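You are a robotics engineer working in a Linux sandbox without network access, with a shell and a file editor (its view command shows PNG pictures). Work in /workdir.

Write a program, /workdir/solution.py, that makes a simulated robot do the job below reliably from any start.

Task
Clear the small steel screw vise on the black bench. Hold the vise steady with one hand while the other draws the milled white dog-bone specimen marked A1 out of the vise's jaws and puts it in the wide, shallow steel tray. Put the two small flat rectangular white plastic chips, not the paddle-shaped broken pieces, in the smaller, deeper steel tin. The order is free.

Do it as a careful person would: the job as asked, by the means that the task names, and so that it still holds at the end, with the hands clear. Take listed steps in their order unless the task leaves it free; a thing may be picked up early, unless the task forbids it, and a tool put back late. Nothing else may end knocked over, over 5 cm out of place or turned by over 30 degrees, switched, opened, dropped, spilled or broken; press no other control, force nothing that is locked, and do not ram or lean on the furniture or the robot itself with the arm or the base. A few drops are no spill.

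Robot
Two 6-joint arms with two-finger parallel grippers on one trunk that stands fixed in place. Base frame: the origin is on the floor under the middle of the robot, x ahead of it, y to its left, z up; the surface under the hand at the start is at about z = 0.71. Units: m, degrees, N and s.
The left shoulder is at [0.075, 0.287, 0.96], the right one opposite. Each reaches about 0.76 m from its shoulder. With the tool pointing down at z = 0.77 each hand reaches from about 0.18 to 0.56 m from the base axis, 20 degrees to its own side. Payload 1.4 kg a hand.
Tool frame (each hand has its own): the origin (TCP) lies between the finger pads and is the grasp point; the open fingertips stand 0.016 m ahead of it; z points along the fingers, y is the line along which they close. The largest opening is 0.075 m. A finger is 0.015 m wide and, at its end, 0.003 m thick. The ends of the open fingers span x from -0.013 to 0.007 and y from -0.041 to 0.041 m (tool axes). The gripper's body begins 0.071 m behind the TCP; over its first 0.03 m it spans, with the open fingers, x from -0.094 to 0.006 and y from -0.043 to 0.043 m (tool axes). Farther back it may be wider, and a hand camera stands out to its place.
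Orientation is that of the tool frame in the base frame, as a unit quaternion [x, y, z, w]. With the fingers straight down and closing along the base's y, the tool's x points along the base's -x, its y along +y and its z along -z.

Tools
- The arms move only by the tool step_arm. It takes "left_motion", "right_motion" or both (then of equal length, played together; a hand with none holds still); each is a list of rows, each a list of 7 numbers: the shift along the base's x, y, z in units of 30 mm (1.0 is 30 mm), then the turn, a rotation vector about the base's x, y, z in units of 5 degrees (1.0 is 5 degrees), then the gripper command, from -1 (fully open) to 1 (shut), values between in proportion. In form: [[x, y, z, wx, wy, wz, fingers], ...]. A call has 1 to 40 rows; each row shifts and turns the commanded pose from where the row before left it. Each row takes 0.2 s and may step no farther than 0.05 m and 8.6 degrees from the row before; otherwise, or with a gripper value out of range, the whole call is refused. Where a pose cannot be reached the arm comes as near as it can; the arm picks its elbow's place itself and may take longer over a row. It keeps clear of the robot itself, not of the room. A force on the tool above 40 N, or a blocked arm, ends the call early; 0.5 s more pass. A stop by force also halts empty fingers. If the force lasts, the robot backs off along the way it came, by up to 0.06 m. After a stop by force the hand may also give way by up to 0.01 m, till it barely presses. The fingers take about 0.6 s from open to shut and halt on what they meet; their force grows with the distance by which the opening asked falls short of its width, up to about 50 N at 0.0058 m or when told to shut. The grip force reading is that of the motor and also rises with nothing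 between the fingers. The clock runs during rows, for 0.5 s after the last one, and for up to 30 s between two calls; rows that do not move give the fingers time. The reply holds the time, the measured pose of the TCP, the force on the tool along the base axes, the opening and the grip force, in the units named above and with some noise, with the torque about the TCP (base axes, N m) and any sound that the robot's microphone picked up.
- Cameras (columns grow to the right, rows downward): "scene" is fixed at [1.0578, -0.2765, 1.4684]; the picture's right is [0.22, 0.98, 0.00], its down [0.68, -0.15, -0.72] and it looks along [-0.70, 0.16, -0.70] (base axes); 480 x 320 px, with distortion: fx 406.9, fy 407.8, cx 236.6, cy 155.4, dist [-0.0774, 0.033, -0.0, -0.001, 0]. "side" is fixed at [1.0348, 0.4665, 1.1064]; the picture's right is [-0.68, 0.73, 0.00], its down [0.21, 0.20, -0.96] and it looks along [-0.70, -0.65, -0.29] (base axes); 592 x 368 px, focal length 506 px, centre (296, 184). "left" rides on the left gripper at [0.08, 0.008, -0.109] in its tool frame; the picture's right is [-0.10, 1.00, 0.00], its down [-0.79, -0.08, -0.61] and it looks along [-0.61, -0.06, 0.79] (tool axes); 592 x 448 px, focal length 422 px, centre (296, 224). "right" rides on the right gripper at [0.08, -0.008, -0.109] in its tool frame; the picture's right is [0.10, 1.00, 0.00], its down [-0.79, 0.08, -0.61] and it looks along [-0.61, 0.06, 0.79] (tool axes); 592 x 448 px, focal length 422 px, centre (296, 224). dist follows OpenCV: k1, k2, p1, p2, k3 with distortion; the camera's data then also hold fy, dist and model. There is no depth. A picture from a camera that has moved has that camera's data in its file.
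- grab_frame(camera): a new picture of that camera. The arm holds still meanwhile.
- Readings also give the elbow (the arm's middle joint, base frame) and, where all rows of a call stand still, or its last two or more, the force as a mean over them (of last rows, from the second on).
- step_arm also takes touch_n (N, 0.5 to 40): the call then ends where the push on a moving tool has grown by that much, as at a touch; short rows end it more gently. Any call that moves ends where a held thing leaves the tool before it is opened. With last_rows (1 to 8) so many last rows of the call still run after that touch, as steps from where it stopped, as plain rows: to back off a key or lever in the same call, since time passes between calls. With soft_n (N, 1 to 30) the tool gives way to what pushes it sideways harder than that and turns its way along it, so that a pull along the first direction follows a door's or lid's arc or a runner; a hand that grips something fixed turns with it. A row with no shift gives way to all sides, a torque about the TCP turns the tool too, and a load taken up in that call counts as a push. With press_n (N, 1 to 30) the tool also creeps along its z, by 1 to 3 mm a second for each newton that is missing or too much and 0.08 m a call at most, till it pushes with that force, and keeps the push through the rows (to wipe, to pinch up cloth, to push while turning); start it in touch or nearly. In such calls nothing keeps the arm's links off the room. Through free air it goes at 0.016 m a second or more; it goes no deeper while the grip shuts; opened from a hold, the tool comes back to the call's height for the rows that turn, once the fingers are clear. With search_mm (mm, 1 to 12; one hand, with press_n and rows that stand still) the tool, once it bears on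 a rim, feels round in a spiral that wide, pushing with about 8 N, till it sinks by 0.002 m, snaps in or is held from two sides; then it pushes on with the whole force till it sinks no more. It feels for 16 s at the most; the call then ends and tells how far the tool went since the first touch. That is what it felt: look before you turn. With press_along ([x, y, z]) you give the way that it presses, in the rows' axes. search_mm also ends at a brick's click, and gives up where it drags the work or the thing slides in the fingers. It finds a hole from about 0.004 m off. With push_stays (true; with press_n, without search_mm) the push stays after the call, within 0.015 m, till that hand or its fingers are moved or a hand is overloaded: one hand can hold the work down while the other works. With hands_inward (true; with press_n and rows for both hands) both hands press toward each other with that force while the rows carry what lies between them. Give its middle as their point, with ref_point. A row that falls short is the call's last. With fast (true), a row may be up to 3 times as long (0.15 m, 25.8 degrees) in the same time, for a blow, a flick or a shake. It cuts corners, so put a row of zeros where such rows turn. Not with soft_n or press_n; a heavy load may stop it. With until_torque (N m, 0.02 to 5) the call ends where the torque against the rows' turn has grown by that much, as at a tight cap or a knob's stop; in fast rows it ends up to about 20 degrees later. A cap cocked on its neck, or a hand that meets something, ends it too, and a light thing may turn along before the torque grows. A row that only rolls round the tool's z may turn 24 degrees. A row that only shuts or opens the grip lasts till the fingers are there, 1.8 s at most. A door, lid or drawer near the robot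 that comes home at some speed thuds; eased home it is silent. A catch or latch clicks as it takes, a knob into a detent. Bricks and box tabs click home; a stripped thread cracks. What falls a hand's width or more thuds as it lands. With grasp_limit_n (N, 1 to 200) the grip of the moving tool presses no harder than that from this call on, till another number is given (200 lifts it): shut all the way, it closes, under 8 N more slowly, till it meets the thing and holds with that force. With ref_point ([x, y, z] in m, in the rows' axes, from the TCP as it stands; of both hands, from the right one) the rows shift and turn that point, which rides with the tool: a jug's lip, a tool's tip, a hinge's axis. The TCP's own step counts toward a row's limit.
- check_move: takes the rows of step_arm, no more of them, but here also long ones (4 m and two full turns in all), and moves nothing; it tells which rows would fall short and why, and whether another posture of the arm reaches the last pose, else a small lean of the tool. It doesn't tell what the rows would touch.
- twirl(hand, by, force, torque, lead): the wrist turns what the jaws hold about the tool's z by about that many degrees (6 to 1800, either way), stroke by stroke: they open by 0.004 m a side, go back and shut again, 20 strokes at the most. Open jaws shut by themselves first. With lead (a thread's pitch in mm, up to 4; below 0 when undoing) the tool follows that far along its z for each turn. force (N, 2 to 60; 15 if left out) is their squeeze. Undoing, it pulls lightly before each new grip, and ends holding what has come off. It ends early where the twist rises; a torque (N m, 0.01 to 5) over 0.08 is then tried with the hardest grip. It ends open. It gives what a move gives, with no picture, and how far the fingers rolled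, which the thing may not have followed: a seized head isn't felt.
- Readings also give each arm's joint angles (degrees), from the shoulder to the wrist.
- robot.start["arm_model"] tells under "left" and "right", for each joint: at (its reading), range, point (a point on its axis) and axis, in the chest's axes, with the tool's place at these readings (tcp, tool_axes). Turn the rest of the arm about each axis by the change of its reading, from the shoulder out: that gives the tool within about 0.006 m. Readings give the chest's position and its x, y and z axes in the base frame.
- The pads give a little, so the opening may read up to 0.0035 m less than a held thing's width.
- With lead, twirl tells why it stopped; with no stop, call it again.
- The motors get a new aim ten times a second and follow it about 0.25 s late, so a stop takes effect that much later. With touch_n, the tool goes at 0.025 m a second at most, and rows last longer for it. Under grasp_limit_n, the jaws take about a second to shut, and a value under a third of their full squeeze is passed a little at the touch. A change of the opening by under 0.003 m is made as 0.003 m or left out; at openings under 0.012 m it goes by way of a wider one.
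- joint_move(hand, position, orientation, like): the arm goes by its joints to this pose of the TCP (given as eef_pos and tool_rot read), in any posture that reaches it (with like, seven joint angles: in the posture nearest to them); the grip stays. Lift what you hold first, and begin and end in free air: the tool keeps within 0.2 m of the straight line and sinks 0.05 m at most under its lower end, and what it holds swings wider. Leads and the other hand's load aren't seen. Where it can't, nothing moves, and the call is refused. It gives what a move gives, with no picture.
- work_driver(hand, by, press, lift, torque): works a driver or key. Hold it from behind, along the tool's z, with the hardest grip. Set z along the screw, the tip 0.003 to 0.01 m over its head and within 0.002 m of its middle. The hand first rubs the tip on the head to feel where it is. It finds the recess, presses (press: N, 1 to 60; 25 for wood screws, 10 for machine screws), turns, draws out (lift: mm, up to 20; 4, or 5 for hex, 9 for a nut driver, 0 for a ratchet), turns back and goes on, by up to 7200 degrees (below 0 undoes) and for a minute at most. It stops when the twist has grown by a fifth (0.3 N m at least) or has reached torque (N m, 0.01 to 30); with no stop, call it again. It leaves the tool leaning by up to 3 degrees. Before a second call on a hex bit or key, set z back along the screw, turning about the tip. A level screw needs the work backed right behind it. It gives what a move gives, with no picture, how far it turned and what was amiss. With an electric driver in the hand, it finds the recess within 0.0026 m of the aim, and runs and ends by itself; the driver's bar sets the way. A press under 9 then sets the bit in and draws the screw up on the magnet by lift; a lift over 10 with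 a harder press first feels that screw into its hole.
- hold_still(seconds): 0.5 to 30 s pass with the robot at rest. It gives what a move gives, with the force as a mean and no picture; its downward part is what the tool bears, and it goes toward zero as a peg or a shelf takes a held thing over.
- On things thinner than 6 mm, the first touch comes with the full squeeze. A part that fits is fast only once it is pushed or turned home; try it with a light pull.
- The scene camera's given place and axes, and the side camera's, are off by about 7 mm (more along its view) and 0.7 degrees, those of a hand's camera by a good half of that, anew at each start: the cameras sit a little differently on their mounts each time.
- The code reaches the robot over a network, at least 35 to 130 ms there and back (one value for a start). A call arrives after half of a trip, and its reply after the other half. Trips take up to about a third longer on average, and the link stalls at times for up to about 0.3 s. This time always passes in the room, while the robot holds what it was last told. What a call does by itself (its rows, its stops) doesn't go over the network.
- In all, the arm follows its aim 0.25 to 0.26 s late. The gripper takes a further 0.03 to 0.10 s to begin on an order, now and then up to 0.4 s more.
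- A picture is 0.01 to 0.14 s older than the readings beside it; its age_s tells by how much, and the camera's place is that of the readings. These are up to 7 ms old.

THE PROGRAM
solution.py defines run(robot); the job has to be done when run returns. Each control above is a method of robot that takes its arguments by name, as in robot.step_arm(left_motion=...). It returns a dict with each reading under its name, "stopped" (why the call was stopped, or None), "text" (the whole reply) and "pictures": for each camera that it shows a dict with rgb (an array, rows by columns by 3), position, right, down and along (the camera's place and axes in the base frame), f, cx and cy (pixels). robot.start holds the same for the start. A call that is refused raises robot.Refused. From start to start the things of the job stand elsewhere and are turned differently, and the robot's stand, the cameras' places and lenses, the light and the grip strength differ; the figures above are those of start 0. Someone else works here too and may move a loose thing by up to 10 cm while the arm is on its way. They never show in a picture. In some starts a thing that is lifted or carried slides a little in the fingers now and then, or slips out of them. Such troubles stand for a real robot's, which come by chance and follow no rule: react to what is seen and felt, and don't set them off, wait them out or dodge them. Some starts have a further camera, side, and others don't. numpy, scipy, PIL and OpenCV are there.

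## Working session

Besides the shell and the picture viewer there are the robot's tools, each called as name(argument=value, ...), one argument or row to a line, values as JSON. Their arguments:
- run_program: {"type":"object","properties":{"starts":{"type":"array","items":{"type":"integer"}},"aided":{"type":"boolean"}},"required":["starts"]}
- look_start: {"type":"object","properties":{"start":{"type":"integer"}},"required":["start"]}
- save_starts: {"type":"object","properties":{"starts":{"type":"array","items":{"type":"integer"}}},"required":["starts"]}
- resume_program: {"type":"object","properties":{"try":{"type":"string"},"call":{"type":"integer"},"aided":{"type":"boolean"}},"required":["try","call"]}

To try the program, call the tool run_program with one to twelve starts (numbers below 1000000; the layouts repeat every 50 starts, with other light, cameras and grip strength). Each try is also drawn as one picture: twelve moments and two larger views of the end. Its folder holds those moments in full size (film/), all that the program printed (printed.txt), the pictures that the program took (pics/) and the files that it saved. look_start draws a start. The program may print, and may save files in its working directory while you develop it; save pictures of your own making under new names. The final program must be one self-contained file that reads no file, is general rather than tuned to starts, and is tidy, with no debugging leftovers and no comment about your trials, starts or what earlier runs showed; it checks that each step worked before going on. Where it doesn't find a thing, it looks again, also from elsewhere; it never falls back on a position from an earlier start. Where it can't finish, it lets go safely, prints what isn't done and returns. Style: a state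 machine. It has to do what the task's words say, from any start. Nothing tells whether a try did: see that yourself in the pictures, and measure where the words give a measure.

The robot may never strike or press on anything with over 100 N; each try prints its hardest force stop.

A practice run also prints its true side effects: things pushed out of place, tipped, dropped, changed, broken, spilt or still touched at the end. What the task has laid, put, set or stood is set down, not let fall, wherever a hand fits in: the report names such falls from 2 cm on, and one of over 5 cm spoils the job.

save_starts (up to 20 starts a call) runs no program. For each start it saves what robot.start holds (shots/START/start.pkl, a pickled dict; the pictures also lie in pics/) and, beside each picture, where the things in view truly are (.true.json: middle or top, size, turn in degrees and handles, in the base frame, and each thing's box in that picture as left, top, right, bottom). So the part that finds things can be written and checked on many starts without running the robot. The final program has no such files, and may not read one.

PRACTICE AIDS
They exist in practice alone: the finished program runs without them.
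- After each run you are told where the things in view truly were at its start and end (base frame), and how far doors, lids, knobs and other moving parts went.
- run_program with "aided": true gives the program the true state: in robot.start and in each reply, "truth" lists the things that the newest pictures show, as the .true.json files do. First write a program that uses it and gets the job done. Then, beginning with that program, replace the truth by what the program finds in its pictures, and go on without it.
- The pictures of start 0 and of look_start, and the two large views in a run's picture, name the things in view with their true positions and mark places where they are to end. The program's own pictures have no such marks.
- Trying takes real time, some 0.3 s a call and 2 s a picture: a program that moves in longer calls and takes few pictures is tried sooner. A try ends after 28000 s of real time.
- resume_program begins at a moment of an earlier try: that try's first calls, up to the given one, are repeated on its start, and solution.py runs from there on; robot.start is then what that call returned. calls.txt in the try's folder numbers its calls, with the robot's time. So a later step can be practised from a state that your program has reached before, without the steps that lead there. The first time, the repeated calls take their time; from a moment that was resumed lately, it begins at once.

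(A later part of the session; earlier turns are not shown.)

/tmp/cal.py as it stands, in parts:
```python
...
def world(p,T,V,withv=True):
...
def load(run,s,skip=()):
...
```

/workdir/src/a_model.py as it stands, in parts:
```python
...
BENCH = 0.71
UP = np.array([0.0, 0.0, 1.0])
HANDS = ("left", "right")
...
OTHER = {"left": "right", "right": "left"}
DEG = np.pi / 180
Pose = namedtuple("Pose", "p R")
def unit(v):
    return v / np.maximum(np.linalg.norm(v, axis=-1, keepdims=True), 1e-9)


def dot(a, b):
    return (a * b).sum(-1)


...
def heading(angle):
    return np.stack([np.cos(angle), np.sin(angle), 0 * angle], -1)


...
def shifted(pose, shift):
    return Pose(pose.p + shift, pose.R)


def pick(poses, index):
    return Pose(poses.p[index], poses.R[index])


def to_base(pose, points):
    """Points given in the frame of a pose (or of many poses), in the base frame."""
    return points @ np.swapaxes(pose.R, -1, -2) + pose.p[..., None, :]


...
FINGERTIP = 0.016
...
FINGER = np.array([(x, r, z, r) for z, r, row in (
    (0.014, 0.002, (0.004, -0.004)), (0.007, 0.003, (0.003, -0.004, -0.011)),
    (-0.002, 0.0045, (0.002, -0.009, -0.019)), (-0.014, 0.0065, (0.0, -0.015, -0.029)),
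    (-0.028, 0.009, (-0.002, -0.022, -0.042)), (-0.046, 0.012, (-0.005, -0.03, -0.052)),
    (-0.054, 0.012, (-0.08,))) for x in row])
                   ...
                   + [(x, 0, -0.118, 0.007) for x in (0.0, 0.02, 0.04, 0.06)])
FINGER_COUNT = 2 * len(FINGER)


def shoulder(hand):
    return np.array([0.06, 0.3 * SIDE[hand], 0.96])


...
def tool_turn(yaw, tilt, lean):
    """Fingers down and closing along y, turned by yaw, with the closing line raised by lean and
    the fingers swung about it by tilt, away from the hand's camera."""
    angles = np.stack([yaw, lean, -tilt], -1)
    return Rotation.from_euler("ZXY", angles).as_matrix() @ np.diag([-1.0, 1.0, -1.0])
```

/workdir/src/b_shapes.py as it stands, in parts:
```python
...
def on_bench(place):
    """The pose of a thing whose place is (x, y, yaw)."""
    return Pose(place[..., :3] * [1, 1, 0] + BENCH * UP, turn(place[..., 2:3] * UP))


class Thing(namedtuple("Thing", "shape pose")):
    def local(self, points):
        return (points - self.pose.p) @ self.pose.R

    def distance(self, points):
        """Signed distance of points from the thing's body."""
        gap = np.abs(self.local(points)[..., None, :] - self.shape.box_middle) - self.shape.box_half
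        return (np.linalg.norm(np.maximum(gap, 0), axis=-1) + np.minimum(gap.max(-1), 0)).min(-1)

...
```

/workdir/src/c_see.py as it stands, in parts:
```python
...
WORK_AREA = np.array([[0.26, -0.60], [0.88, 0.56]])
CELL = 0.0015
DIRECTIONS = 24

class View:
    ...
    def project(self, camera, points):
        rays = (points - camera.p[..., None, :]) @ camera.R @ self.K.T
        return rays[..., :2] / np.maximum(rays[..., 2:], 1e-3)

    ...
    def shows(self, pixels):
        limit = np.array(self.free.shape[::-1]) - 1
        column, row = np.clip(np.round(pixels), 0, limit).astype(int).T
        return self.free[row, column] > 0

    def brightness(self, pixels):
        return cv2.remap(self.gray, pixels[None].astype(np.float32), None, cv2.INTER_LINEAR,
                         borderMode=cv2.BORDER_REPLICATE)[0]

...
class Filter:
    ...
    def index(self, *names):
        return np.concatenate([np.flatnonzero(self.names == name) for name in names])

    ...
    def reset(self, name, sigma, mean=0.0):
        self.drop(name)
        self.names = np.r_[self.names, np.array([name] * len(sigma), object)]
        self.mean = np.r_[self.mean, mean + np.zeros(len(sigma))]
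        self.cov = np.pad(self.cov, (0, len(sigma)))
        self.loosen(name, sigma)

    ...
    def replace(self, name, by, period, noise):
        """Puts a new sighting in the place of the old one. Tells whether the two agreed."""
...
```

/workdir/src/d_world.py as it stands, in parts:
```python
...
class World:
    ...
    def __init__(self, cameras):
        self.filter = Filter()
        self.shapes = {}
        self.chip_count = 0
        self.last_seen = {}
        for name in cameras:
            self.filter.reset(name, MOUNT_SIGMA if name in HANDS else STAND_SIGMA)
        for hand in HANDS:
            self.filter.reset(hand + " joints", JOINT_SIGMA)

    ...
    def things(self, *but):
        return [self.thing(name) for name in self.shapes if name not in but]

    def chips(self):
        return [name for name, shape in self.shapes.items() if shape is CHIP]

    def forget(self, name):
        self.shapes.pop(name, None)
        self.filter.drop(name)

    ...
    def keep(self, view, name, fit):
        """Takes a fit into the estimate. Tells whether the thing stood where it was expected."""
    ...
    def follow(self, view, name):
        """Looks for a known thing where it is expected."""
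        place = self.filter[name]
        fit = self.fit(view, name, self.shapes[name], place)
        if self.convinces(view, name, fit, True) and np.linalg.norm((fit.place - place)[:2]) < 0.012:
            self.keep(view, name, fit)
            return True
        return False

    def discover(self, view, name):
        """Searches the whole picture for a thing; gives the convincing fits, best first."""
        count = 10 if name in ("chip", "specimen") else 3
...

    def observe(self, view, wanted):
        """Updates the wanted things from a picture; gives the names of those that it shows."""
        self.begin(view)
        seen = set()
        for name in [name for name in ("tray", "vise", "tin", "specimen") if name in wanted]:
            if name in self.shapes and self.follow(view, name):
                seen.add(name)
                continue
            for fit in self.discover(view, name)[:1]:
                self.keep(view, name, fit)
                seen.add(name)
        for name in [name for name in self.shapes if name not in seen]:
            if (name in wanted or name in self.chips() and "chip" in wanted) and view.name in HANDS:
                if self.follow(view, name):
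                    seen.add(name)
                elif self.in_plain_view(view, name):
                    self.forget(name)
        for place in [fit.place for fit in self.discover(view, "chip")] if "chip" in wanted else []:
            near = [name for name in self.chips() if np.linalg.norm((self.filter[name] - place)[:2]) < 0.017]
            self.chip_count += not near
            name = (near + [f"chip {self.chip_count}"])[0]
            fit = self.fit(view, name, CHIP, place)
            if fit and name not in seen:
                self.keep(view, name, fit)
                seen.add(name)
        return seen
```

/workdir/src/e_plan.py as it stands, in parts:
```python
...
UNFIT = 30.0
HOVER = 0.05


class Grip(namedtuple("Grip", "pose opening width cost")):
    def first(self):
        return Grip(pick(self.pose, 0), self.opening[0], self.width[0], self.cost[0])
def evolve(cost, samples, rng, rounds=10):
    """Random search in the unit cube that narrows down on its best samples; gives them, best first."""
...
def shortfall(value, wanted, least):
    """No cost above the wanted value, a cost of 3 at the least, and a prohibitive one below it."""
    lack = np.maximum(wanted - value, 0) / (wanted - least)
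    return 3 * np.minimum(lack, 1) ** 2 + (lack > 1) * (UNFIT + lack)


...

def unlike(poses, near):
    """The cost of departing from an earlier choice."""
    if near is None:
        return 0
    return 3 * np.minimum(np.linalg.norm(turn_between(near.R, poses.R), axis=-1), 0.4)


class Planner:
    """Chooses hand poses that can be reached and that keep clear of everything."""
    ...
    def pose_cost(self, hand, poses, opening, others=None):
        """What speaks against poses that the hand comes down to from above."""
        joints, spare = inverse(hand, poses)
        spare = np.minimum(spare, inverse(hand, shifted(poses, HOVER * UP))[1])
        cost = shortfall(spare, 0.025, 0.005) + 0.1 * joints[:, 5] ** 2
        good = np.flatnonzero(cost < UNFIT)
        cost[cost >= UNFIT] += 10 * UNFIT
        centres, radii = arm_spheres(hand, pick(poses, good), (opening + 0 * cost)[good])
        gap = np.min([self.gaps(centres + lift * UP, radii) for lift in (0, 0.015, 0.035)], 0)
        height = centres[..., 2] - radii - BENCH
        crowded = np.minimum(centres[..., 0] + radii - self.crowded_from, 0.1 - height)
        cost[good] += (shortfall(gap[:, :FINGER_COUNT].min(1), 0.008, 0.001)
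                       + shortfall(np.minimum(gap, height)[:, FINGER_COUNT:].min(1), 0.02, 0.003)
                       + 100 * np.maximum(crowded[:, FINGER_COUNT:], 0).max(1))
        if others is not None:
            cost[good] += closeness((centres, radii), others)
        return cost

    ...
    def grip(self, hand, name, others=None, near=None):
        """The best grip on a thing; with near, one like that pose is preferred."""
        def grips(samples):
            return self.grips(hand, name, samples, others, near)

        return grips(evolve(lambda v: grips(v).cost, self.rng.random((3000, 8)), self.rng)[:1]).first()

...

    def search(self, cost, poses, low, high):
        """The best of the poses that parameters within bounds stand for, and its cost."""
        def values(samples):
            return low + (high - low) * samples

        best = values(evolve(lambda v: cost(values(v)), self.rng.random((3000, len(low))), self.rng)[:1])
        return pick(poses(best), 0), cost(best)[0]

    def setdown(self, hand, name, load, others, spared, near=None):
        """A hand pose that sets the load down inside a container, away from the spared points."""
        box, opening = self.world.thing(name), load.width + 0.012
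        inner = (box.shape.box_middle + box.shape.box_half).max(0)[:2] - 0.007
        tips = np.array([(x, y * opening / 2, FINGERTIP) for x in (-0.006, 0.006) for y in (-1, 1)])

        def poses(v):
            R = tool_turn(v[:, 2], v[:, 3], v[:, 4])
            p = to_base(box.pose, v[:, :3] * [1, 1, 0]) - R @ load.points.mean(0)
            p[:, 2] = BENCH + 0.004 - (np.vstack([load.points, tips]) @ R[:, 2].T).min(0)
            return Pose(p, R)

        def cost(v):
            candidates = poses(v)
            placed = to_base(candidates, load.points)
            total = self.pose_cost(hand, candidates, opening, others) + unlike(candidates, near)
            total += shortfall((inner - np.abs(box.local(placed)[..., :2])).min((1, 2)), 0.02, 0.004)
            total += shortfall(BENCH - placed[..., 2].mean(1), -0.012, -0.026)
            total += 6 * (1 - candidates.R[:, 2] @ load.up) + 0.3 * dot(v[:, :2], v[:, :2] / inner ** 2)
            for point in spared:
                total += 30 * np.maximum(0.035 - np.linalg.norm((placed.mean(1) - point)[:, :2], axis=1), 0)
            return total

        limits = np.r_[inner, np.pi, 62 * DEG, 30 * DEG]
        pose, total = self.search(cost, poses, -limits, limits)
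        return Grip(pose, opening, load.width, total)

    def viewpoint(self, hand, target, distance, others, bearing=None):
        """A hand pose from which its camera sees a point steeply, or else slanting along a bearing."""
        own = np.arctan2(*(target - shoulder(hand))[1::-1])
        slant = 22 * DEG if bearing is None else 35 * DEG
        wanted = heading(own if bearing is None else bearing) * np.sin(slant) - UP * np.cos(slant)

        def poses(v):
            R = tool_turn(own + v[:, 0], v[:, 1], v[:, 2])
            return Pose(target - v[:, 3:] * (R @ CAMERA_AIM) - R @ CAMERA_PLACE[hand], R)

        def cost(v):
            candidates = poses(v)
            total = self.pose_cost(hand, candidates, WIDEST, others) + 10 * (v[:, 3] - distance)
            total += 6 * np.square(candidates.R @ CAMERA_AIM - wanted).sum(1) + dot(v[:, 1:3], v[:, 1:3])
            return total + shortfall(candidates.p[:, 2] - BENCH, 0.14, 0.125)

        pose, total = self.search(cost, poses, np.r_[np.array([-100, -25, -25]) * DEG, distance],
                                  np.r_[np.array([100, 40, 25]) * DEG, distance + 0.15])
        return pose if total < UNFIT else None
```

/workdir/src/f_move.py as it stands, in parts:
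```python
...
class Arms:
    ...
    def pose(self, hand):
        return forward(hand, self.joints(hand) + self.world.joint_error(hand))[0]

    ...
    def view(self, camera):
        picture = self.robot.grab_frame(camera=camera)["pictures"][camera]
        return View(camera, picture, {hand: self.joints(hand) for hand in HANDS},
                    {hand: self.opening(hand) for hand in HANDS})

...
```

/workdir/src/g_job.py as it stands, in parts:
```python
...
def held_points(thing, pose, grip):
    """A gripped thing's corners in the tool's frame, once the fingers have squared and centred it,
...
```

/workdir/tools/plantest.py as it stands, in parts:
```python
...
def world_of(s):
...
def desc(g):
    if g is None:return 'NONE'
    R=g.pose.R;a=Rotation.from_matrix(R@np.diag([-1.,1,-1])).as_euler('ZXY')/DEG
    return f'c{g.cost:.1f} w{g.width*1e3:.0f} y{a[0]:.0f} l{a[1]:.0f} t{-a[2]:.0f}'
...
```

View /workdir/v/a.png

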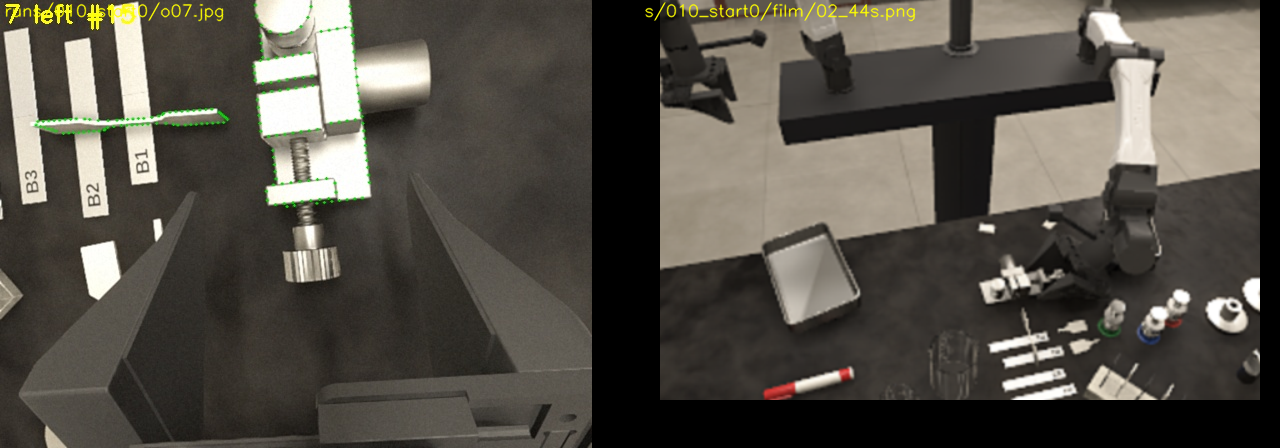

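```bash
cd /workdir && python3 - <<'E'
p='src/a_model.py';s=open(p).read()
s=s.replace('''FINGER_COUNT = 2 * len(FINGER)
''','''FINGER_COUNT = 2 * len(FINGER)
ABOVE_PADS = np.flatnonzero(np.tile(FINGER[:, 2], 2) < -0.01)
''')
open(p,'w').write(s)

p='src/d_world.py';s=open(p).read()
s=s.replace('''        self.last_seen = {}
        for name in cameras:''','''        self.last_seen = {}
        self.bare = np.zeros(GRID.shape[:2], np.uint8)
        for name in cameras:''')
s=s.replace('''    def observe(self, view, wanted):''','''    def note_bare(self, view):
        """Notes where a picture shows the dark bench with nothing on it."""
        camera, points = self.camera(view), GRID.reshape(-1, 3)
        pixels = view.project(camera, points)
        shown = view.shows(pixels) & (unit(camera.p - points)[:, 2] > 0.6)
        dark = view.brightness(pixels) < 0.55 * np.percentile(view.gray, 99.5)
        self.bare.flat[shown] = dark[shown]

    def room(self, points):
        """How far the bench is known to be bare all round points."""
        room = cv2.distanceTransform(np.pad(self.bare, 1), cv2.DIST_L2, 5) * GRID_STEP
        cells = np.round((points[..., :2] - WORK_AREA[0]) / GRID_STEP).astype(int) + 1
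        return room[tuple(np.moveaxis(np.clip(cells, 0, np.array(room.shape) - 1), -1, 0))]

    def observe(self, view, wanted):''')
s=s.replace('''                self.keep(view, name, fit)
                seen.add(name)
        return seen
''','''                self.keep(view, name, fit)
                seen.add(name)
        if view.name in HANDS:
            self.note_bare(view)
        return seen
''')
open(p,'w').write(s)

p='src/c_see.py';s=open(p).read()
s=s.replace('''CELL = 0.0015
''','''GRID_STEP = 0.006
GRID = np.stack(np.broadcast_arrays(np.arange(*WORK_AREA[:, 0], GRID_STEP)[:, None],
                                    np.arange(*WORK_AREA[:, 1], GRID_STEP), BENCH), -1)
CELL = 0.0015
''')
open(p,'w').write(s)

p='src/e_plan.py';s=open(p).read()
s=s.replace('''        cost[good] += (shortfall(gap[:, :FINGER_COUNT].min(1), 0.008, 0.001)
''','''        cost[good] += (shortfall(gap[:, :FINGER_COUNT].min(1), 0.008, 0.001)
                       + shortfall(height[:, ABOVE_PADS].min(1), 0.012, 0.004)
''')
a=s.index('    def setdown(');b=s.index('    def viewpoint(')
s=s[:a]+'''    def setdown(self, hand, name, load, others, spared, near=None):
        """A hand pose that sets the load down inside a container, away from the spared points;
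        with no container named, on bare bench where the other hand can take it over."""
        opening = load.width + 0.012
        tips = np.array([(x, y * opening / 2, FINGERTIP) for x in (-0.006, 0.006) for y in (-1, 1)])
        if name:
            box = self.world.thing(name)
            frame, inner = box.pose, (box.shape.box_middle + box.shape.box_half).max(0)[:2] - 0.007
        else:
            frame, inner = on_bench(np.array([0.44, 0.0, 0.0])), np.array([0.12, 0.12])

        def poses(v):
            R = tool_turn(v[:, 2], v[:, 3], v[:, 4])
            p = to_base(frame, v[:, :3] * [1, 1, 0]) - R @ load.points.mean(0)
            p[:, 2] = BENCH + FLOOR * bool(name) - (np.vstack([load.points, tips]) @ R[:, 2].T).min(0)
            return Pose(p, R)

        def cost(v):
            candidates = poses(v)
            placed = to_base(candidates, load.points)
            total = self.pose_cost(hand, candidates, opening, others) + unlike(candidates, near)
            if name:
                total += shortfall((inner - np.abs(box.local(placed)[..., :2])).min((1, 2)), 0.02, 0.004)
            else:
                total += shortfall(self.world.room(placed).min(1), 0.045, 0.015)
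                total += 30 * np.maximum(from_shoulder(OTHER[hand], placed.mean(1)) - 0.45, 0)
            total += shortfall(BENCH - placed[..., 2].mean(1), -0.016, -0.026)
            total += 6 * (1 - candidates.R[:, 2] @ load.up) + 0.3 * dot(v[:, :2], v[:, :2] / inner ** 2)
            for point in spared:
                total += 30 * np.maximum(0.035 - np.linalg.norm((placed.mean(1) - point)[:, :2], axis=1), 0)
            return total

        limits = np.r_[inner, np.pi, 62 * DEG, 30 * DEG]
        best, total = self.search(cost, -limits, limits)
        return Grip(pick(poses(best), 0), opening, load.width, total)

    def drag(self, hand, name, others, near=None):
        """Where shut fingertips can press on a thing to pull it into the open, and the pull."""
        thing = self.world.thing(name)
        top = thing.shape.box_middle[0] + thing.shape.box_half[0]
        outline = to_base(thing.pose, thing.shape.points[::3])
        spots = np.maximum(top[:2] - 0.005, 0)

        def poses(v):
            R = tool_turn(v[:, 2], v[:, 3], v[:, 4])
            spot = to_base(thing.pose, np.c_[v[:, :2], top[2] + 0.003 + 0 * v[:, 0]])
            tip = np.outer(np.clip(0.02 * v[:, 3], -0.006, 0.006), [1, 0, 0]) + FINGERTIP * UP
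            return Pose(spot - (R @ tip[..., None])[..., 0], R)

        def cost(v):
            start, pull = poses(v), heading(v[:, 5]) * v[:, 6:]
            total = unlike(start, near) + dot(v[:, 3:5], v[:, 3:5]) + dot(v[:, :2], v[:, :2] / top[:2] ** 2)
            total += np.max([self.pose_cost(hand, shifted(start, share * pull), 0.0, others)
                             for share in (0, 0.25, 0.6, 1)], 0)
            for other in self.world.things(name):
                least = min(other.distance(outline).min(), 0.003)
                gap = [other.distance(outline + share * pull[:, None]).min(1) for share in (0.25, 0.6, 1)]
                total += shortfall(np.min(gap, 0), least + 0.006, least - 0.001)
            end = thing.pose.p + pull
            total += 100 * np.maximum(0.035 - self.world.room(end), 0) + 10 * v[:, 6]
            return total + 40 * np.maximum(from_shoulder(hand, end) - 0.54, 0)

        limits = np.r_[spots, np.pi, 62 * DEG, 50 * DEG, np.pi]
        best, total = self.search(cost, np.r_[-limits, 0.03], np.r_[limits, 0.08])
        return Drag(pick(poses(best), 0), 0.0, heading(best[0, 5]) * best[0, 6], total)

'''+s[b:]
a=s.index('    def search(');b=s.index('    def setdown(')
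s=s[:a]+'''    def search(self, cost, low, high):
        """The best parameters within bounds (as a batch of one), and their cost."""
        def values(samples):
            return low + (high - low) * samples

        best = values(evolve(lambda v: cost(values(v)), self.rng.random((3000, len(low))), self.rng)[:1])
        return best, cost(best)[0]

'''+s[b:]
s=s.replace('''        pose, total = self.search(cost, poses, np.r_[np.array([-100, -25, -25]) * DEG, distance],
                                  np.r_[np.array([100, 40, 25]) * DEG, distance + 0.15])
        return pose if total < UNFIT else None''','''        best, total = self.search(cost, np.r_[np.array([-100, -25, -25]) * DEG, distance],
                                  np.r_[np.array([100, 40, 25]) * DEG, distance + 0.15])
        return pick(poses(best), 0) if total < UNFIT else None''')
s=s.replace('''HOVER = 0.05
''','''HOVER = 0.05
FLOOR = 0.004

Drag = namedtuple("Drag", "pose opening pull cost")
''')
s=s.replace('''def unlike(''','''def from_shoulder(hand, points):
    return np.linalg.norm((points - shoulder(hand))[..., :2], axis=-1)


def unlike(''')
open(p,'w').write(s)
E
cat > /tmp/pt2.py <<'E'
__name__='x'
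exec(open('/workdir/tools/plantest.py').read())
def bare(w,s):
    G=GRID.reshape(-1,3);v=w.filter['vise'];b=(G[:,0]>v[0]-.17)&(G[:,0]<v[0]+.1)
    for t in w.things():b&=t.distance(G+.003*UP)>.003
    w.bare=b.reshape(GRID.shape[:2]).astype(np.uint8)
for s in sys.argv[1:]:
    w=world_of(int(s.rstrip('s')));P=Planner(w);P.crowded_from=w.filter['vise'][0]+.1;t0=time.time()
    if s=='5s':w.shapes['specimen']=STANDING;w.filter.reset('specimen',[1e-3]*3,np.array([.719,-.001,-4*DEG]));w.forget('chip 2')
    bare(w,s);print(s,{n:w.filter[n] for n in w.shapes if n[0] in 'cs'})
    for n in ['specimen']+w.chips():
        for h in HANDS[::-1 if n=='specimen' else 1]:
            g=P.grip(h,n);print('   ',n,h,desc(g),end='')
            if g.cost>4:d=P.drag(h,n,None);print(' drag',desc(Grip(d.pose,0,0,d.cost)),d.pull,end='')
            print()
            if g.cost<UNFIT:
                th=w.thing(n);ld=held_points(th,g.pose,g)
                if (n=='specimen')==(h=='left'):
                    for b in('tray' if n=='specimen' else 'tin',None):p=P.setdown(h,b,ld,None,[]);print('       put',b,desc(p),p.pose.p)
                break
        if n=='specimen':w.forget(n)
E
export OMP_NUM_THREADS=1 OPENBLAS_NUM_THREADS=1; (python3 /tmp/pt2.py 3 5 5s > /tmp/p1 2>&1 & python3 /tmp/pt2.py 21 23 25 14 > /tmp/p2 2>&1; wait); cat /tmp/p1 /tmp/p2
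```

```text
3 {'specimen': array([ 0.669,  0.047, -0.07 ]), 'chip 1': array([0.598, 0.131, 1.065]), 'chip 2': array([ 0.584,  0.179, -1.082])}
    specimen right c3.0 w2 y10 l9 t48
    chip 1 left c4.6 w18 y40 l0 t30 drag c3.1 w0 y-11 l-21 t30 [-0.072  0.009  0.   ]
    chip 2 left c0.3 w18 y-62 l0 t21
5 {'specimen': array([ 0.694, -0.016,  4.677]), 'chip 1': array([0.534, 0.06 , 0.14 ]), 'chip 2': array([ 0.692, -0.015,  0.122])}
    specimen right c338.2 w20 y70 l0 t62 drag c12.0 w0 y-10 l27 t44 [-0.032 -0.027 -0.   ]
    specimen left c339.1 w20 y-74 l0 t62 drag c15.0 w0 y-2 l-13 t48 [-0.025  0.067  0.   ]
    chip 1 left c0.2 w18 y8 l0 t17
    chip 2 left c75.4 w18 y-5 l0 t62 drag c18.5 w0 y-23 l-13 t51 [0.009 0.067 0.   ]
    chip 2 right c41.7 w18 y18 l0 t48 drag c11.1 w0 y-9 l33 t41 [-0.023 -0.03  -0.   ]
5s {'specimen': array([ 0.719, -0.001, -0.07 ]), 'chip 1': array([0.534, 0.06 , 0.14 ])}
    specimen right c7.6 w2 y9 l15 t52 drag c11.9 w0 y63 l-26 t44 [-0.026 -0.074 -0.   ]
    chip 1 left c0.2 w18 y8 l0 t17
21 {'specimen': array([ 0.669, -0.003, -0.07 ]), 'chip 1': array([0.462, 0.097, 1.396]), 'chip 2': array([0.59 , 0.105, 2.845])}
    specimen right c1.1 w2 y3 l3 t45
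    chip 1 left c0.1 w18 y-99 l0 t-1
    chip 2 left c35.6 w18 y-18 l0 t24 drag c1.9 w0 y-24 l-1 t24 [-0.01   0.048  0.   ]
    chip 2 right c37.7 w30 y74 l0 t57 drag c6.6 w0 y102 l-36 t22 [-0.08   0.001  0.   ]
23 {'specimen': array([ 0.719,  0.047, -0.07 ]), 'chip 1': array([ 0.463,  0.113, -0.698]), 'chip 2': array([0.523, 0.127, 2.601])}
    specimen right c43.4 w2 y15 l22 t56 drag c12.5 w0 y9 l28 t54 [-0.031 -0.071 -0.   ]
    specimen left c2.3 w2 y-7 l-6 t48
       put tray c37.1 w2 y-56 l3 t48 [ 0.496 -0.193  0.736]
       put None c0.5 w2 y-90 l0 t45 [ 0.475 -0.08   0.737]
    chip 1 left c0.0 w18 y-40 l0 t-0
    chip 2 left c0.0 w18 y-31 l0 t7
25 {'specimen': array([ 0.669, -0.053, -0.07 ]), 'chip 1': array([0.505, 0.185, 0.087]), 'chip 2': array([ 0.624, -0.012,  0.768])}
    specimen right c0.5 w2 y-3 l3 t39
    chip 1 left c0.0 w18 y5 l0 t-0
    chip 2 left c36.8 w30 y-42 l-0 t41 drag c5.4 w0 y-62 l2 t47 [-0.021  0.059  0.   ]
    chip 2 right c35.9 w18 y47 l0 t39 drag c5.6 w0 y13 l11 t37 [-0.   -0.07 -0.  ]
14 {'specimen': array([ 0.669, -0.003, -0.07 ]), 'chip 1': array([ 0.458,  0.012, -1.693]), 'chip 2': array([0.65 , 0.195, 2.827])}
    specimen right c1.1 w2 y3 l3 t45
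    chip 1 left c0.1 w18 y-97 l0 t3
    chip 2 left c3.1 w18 y-20 l-0 t29
```

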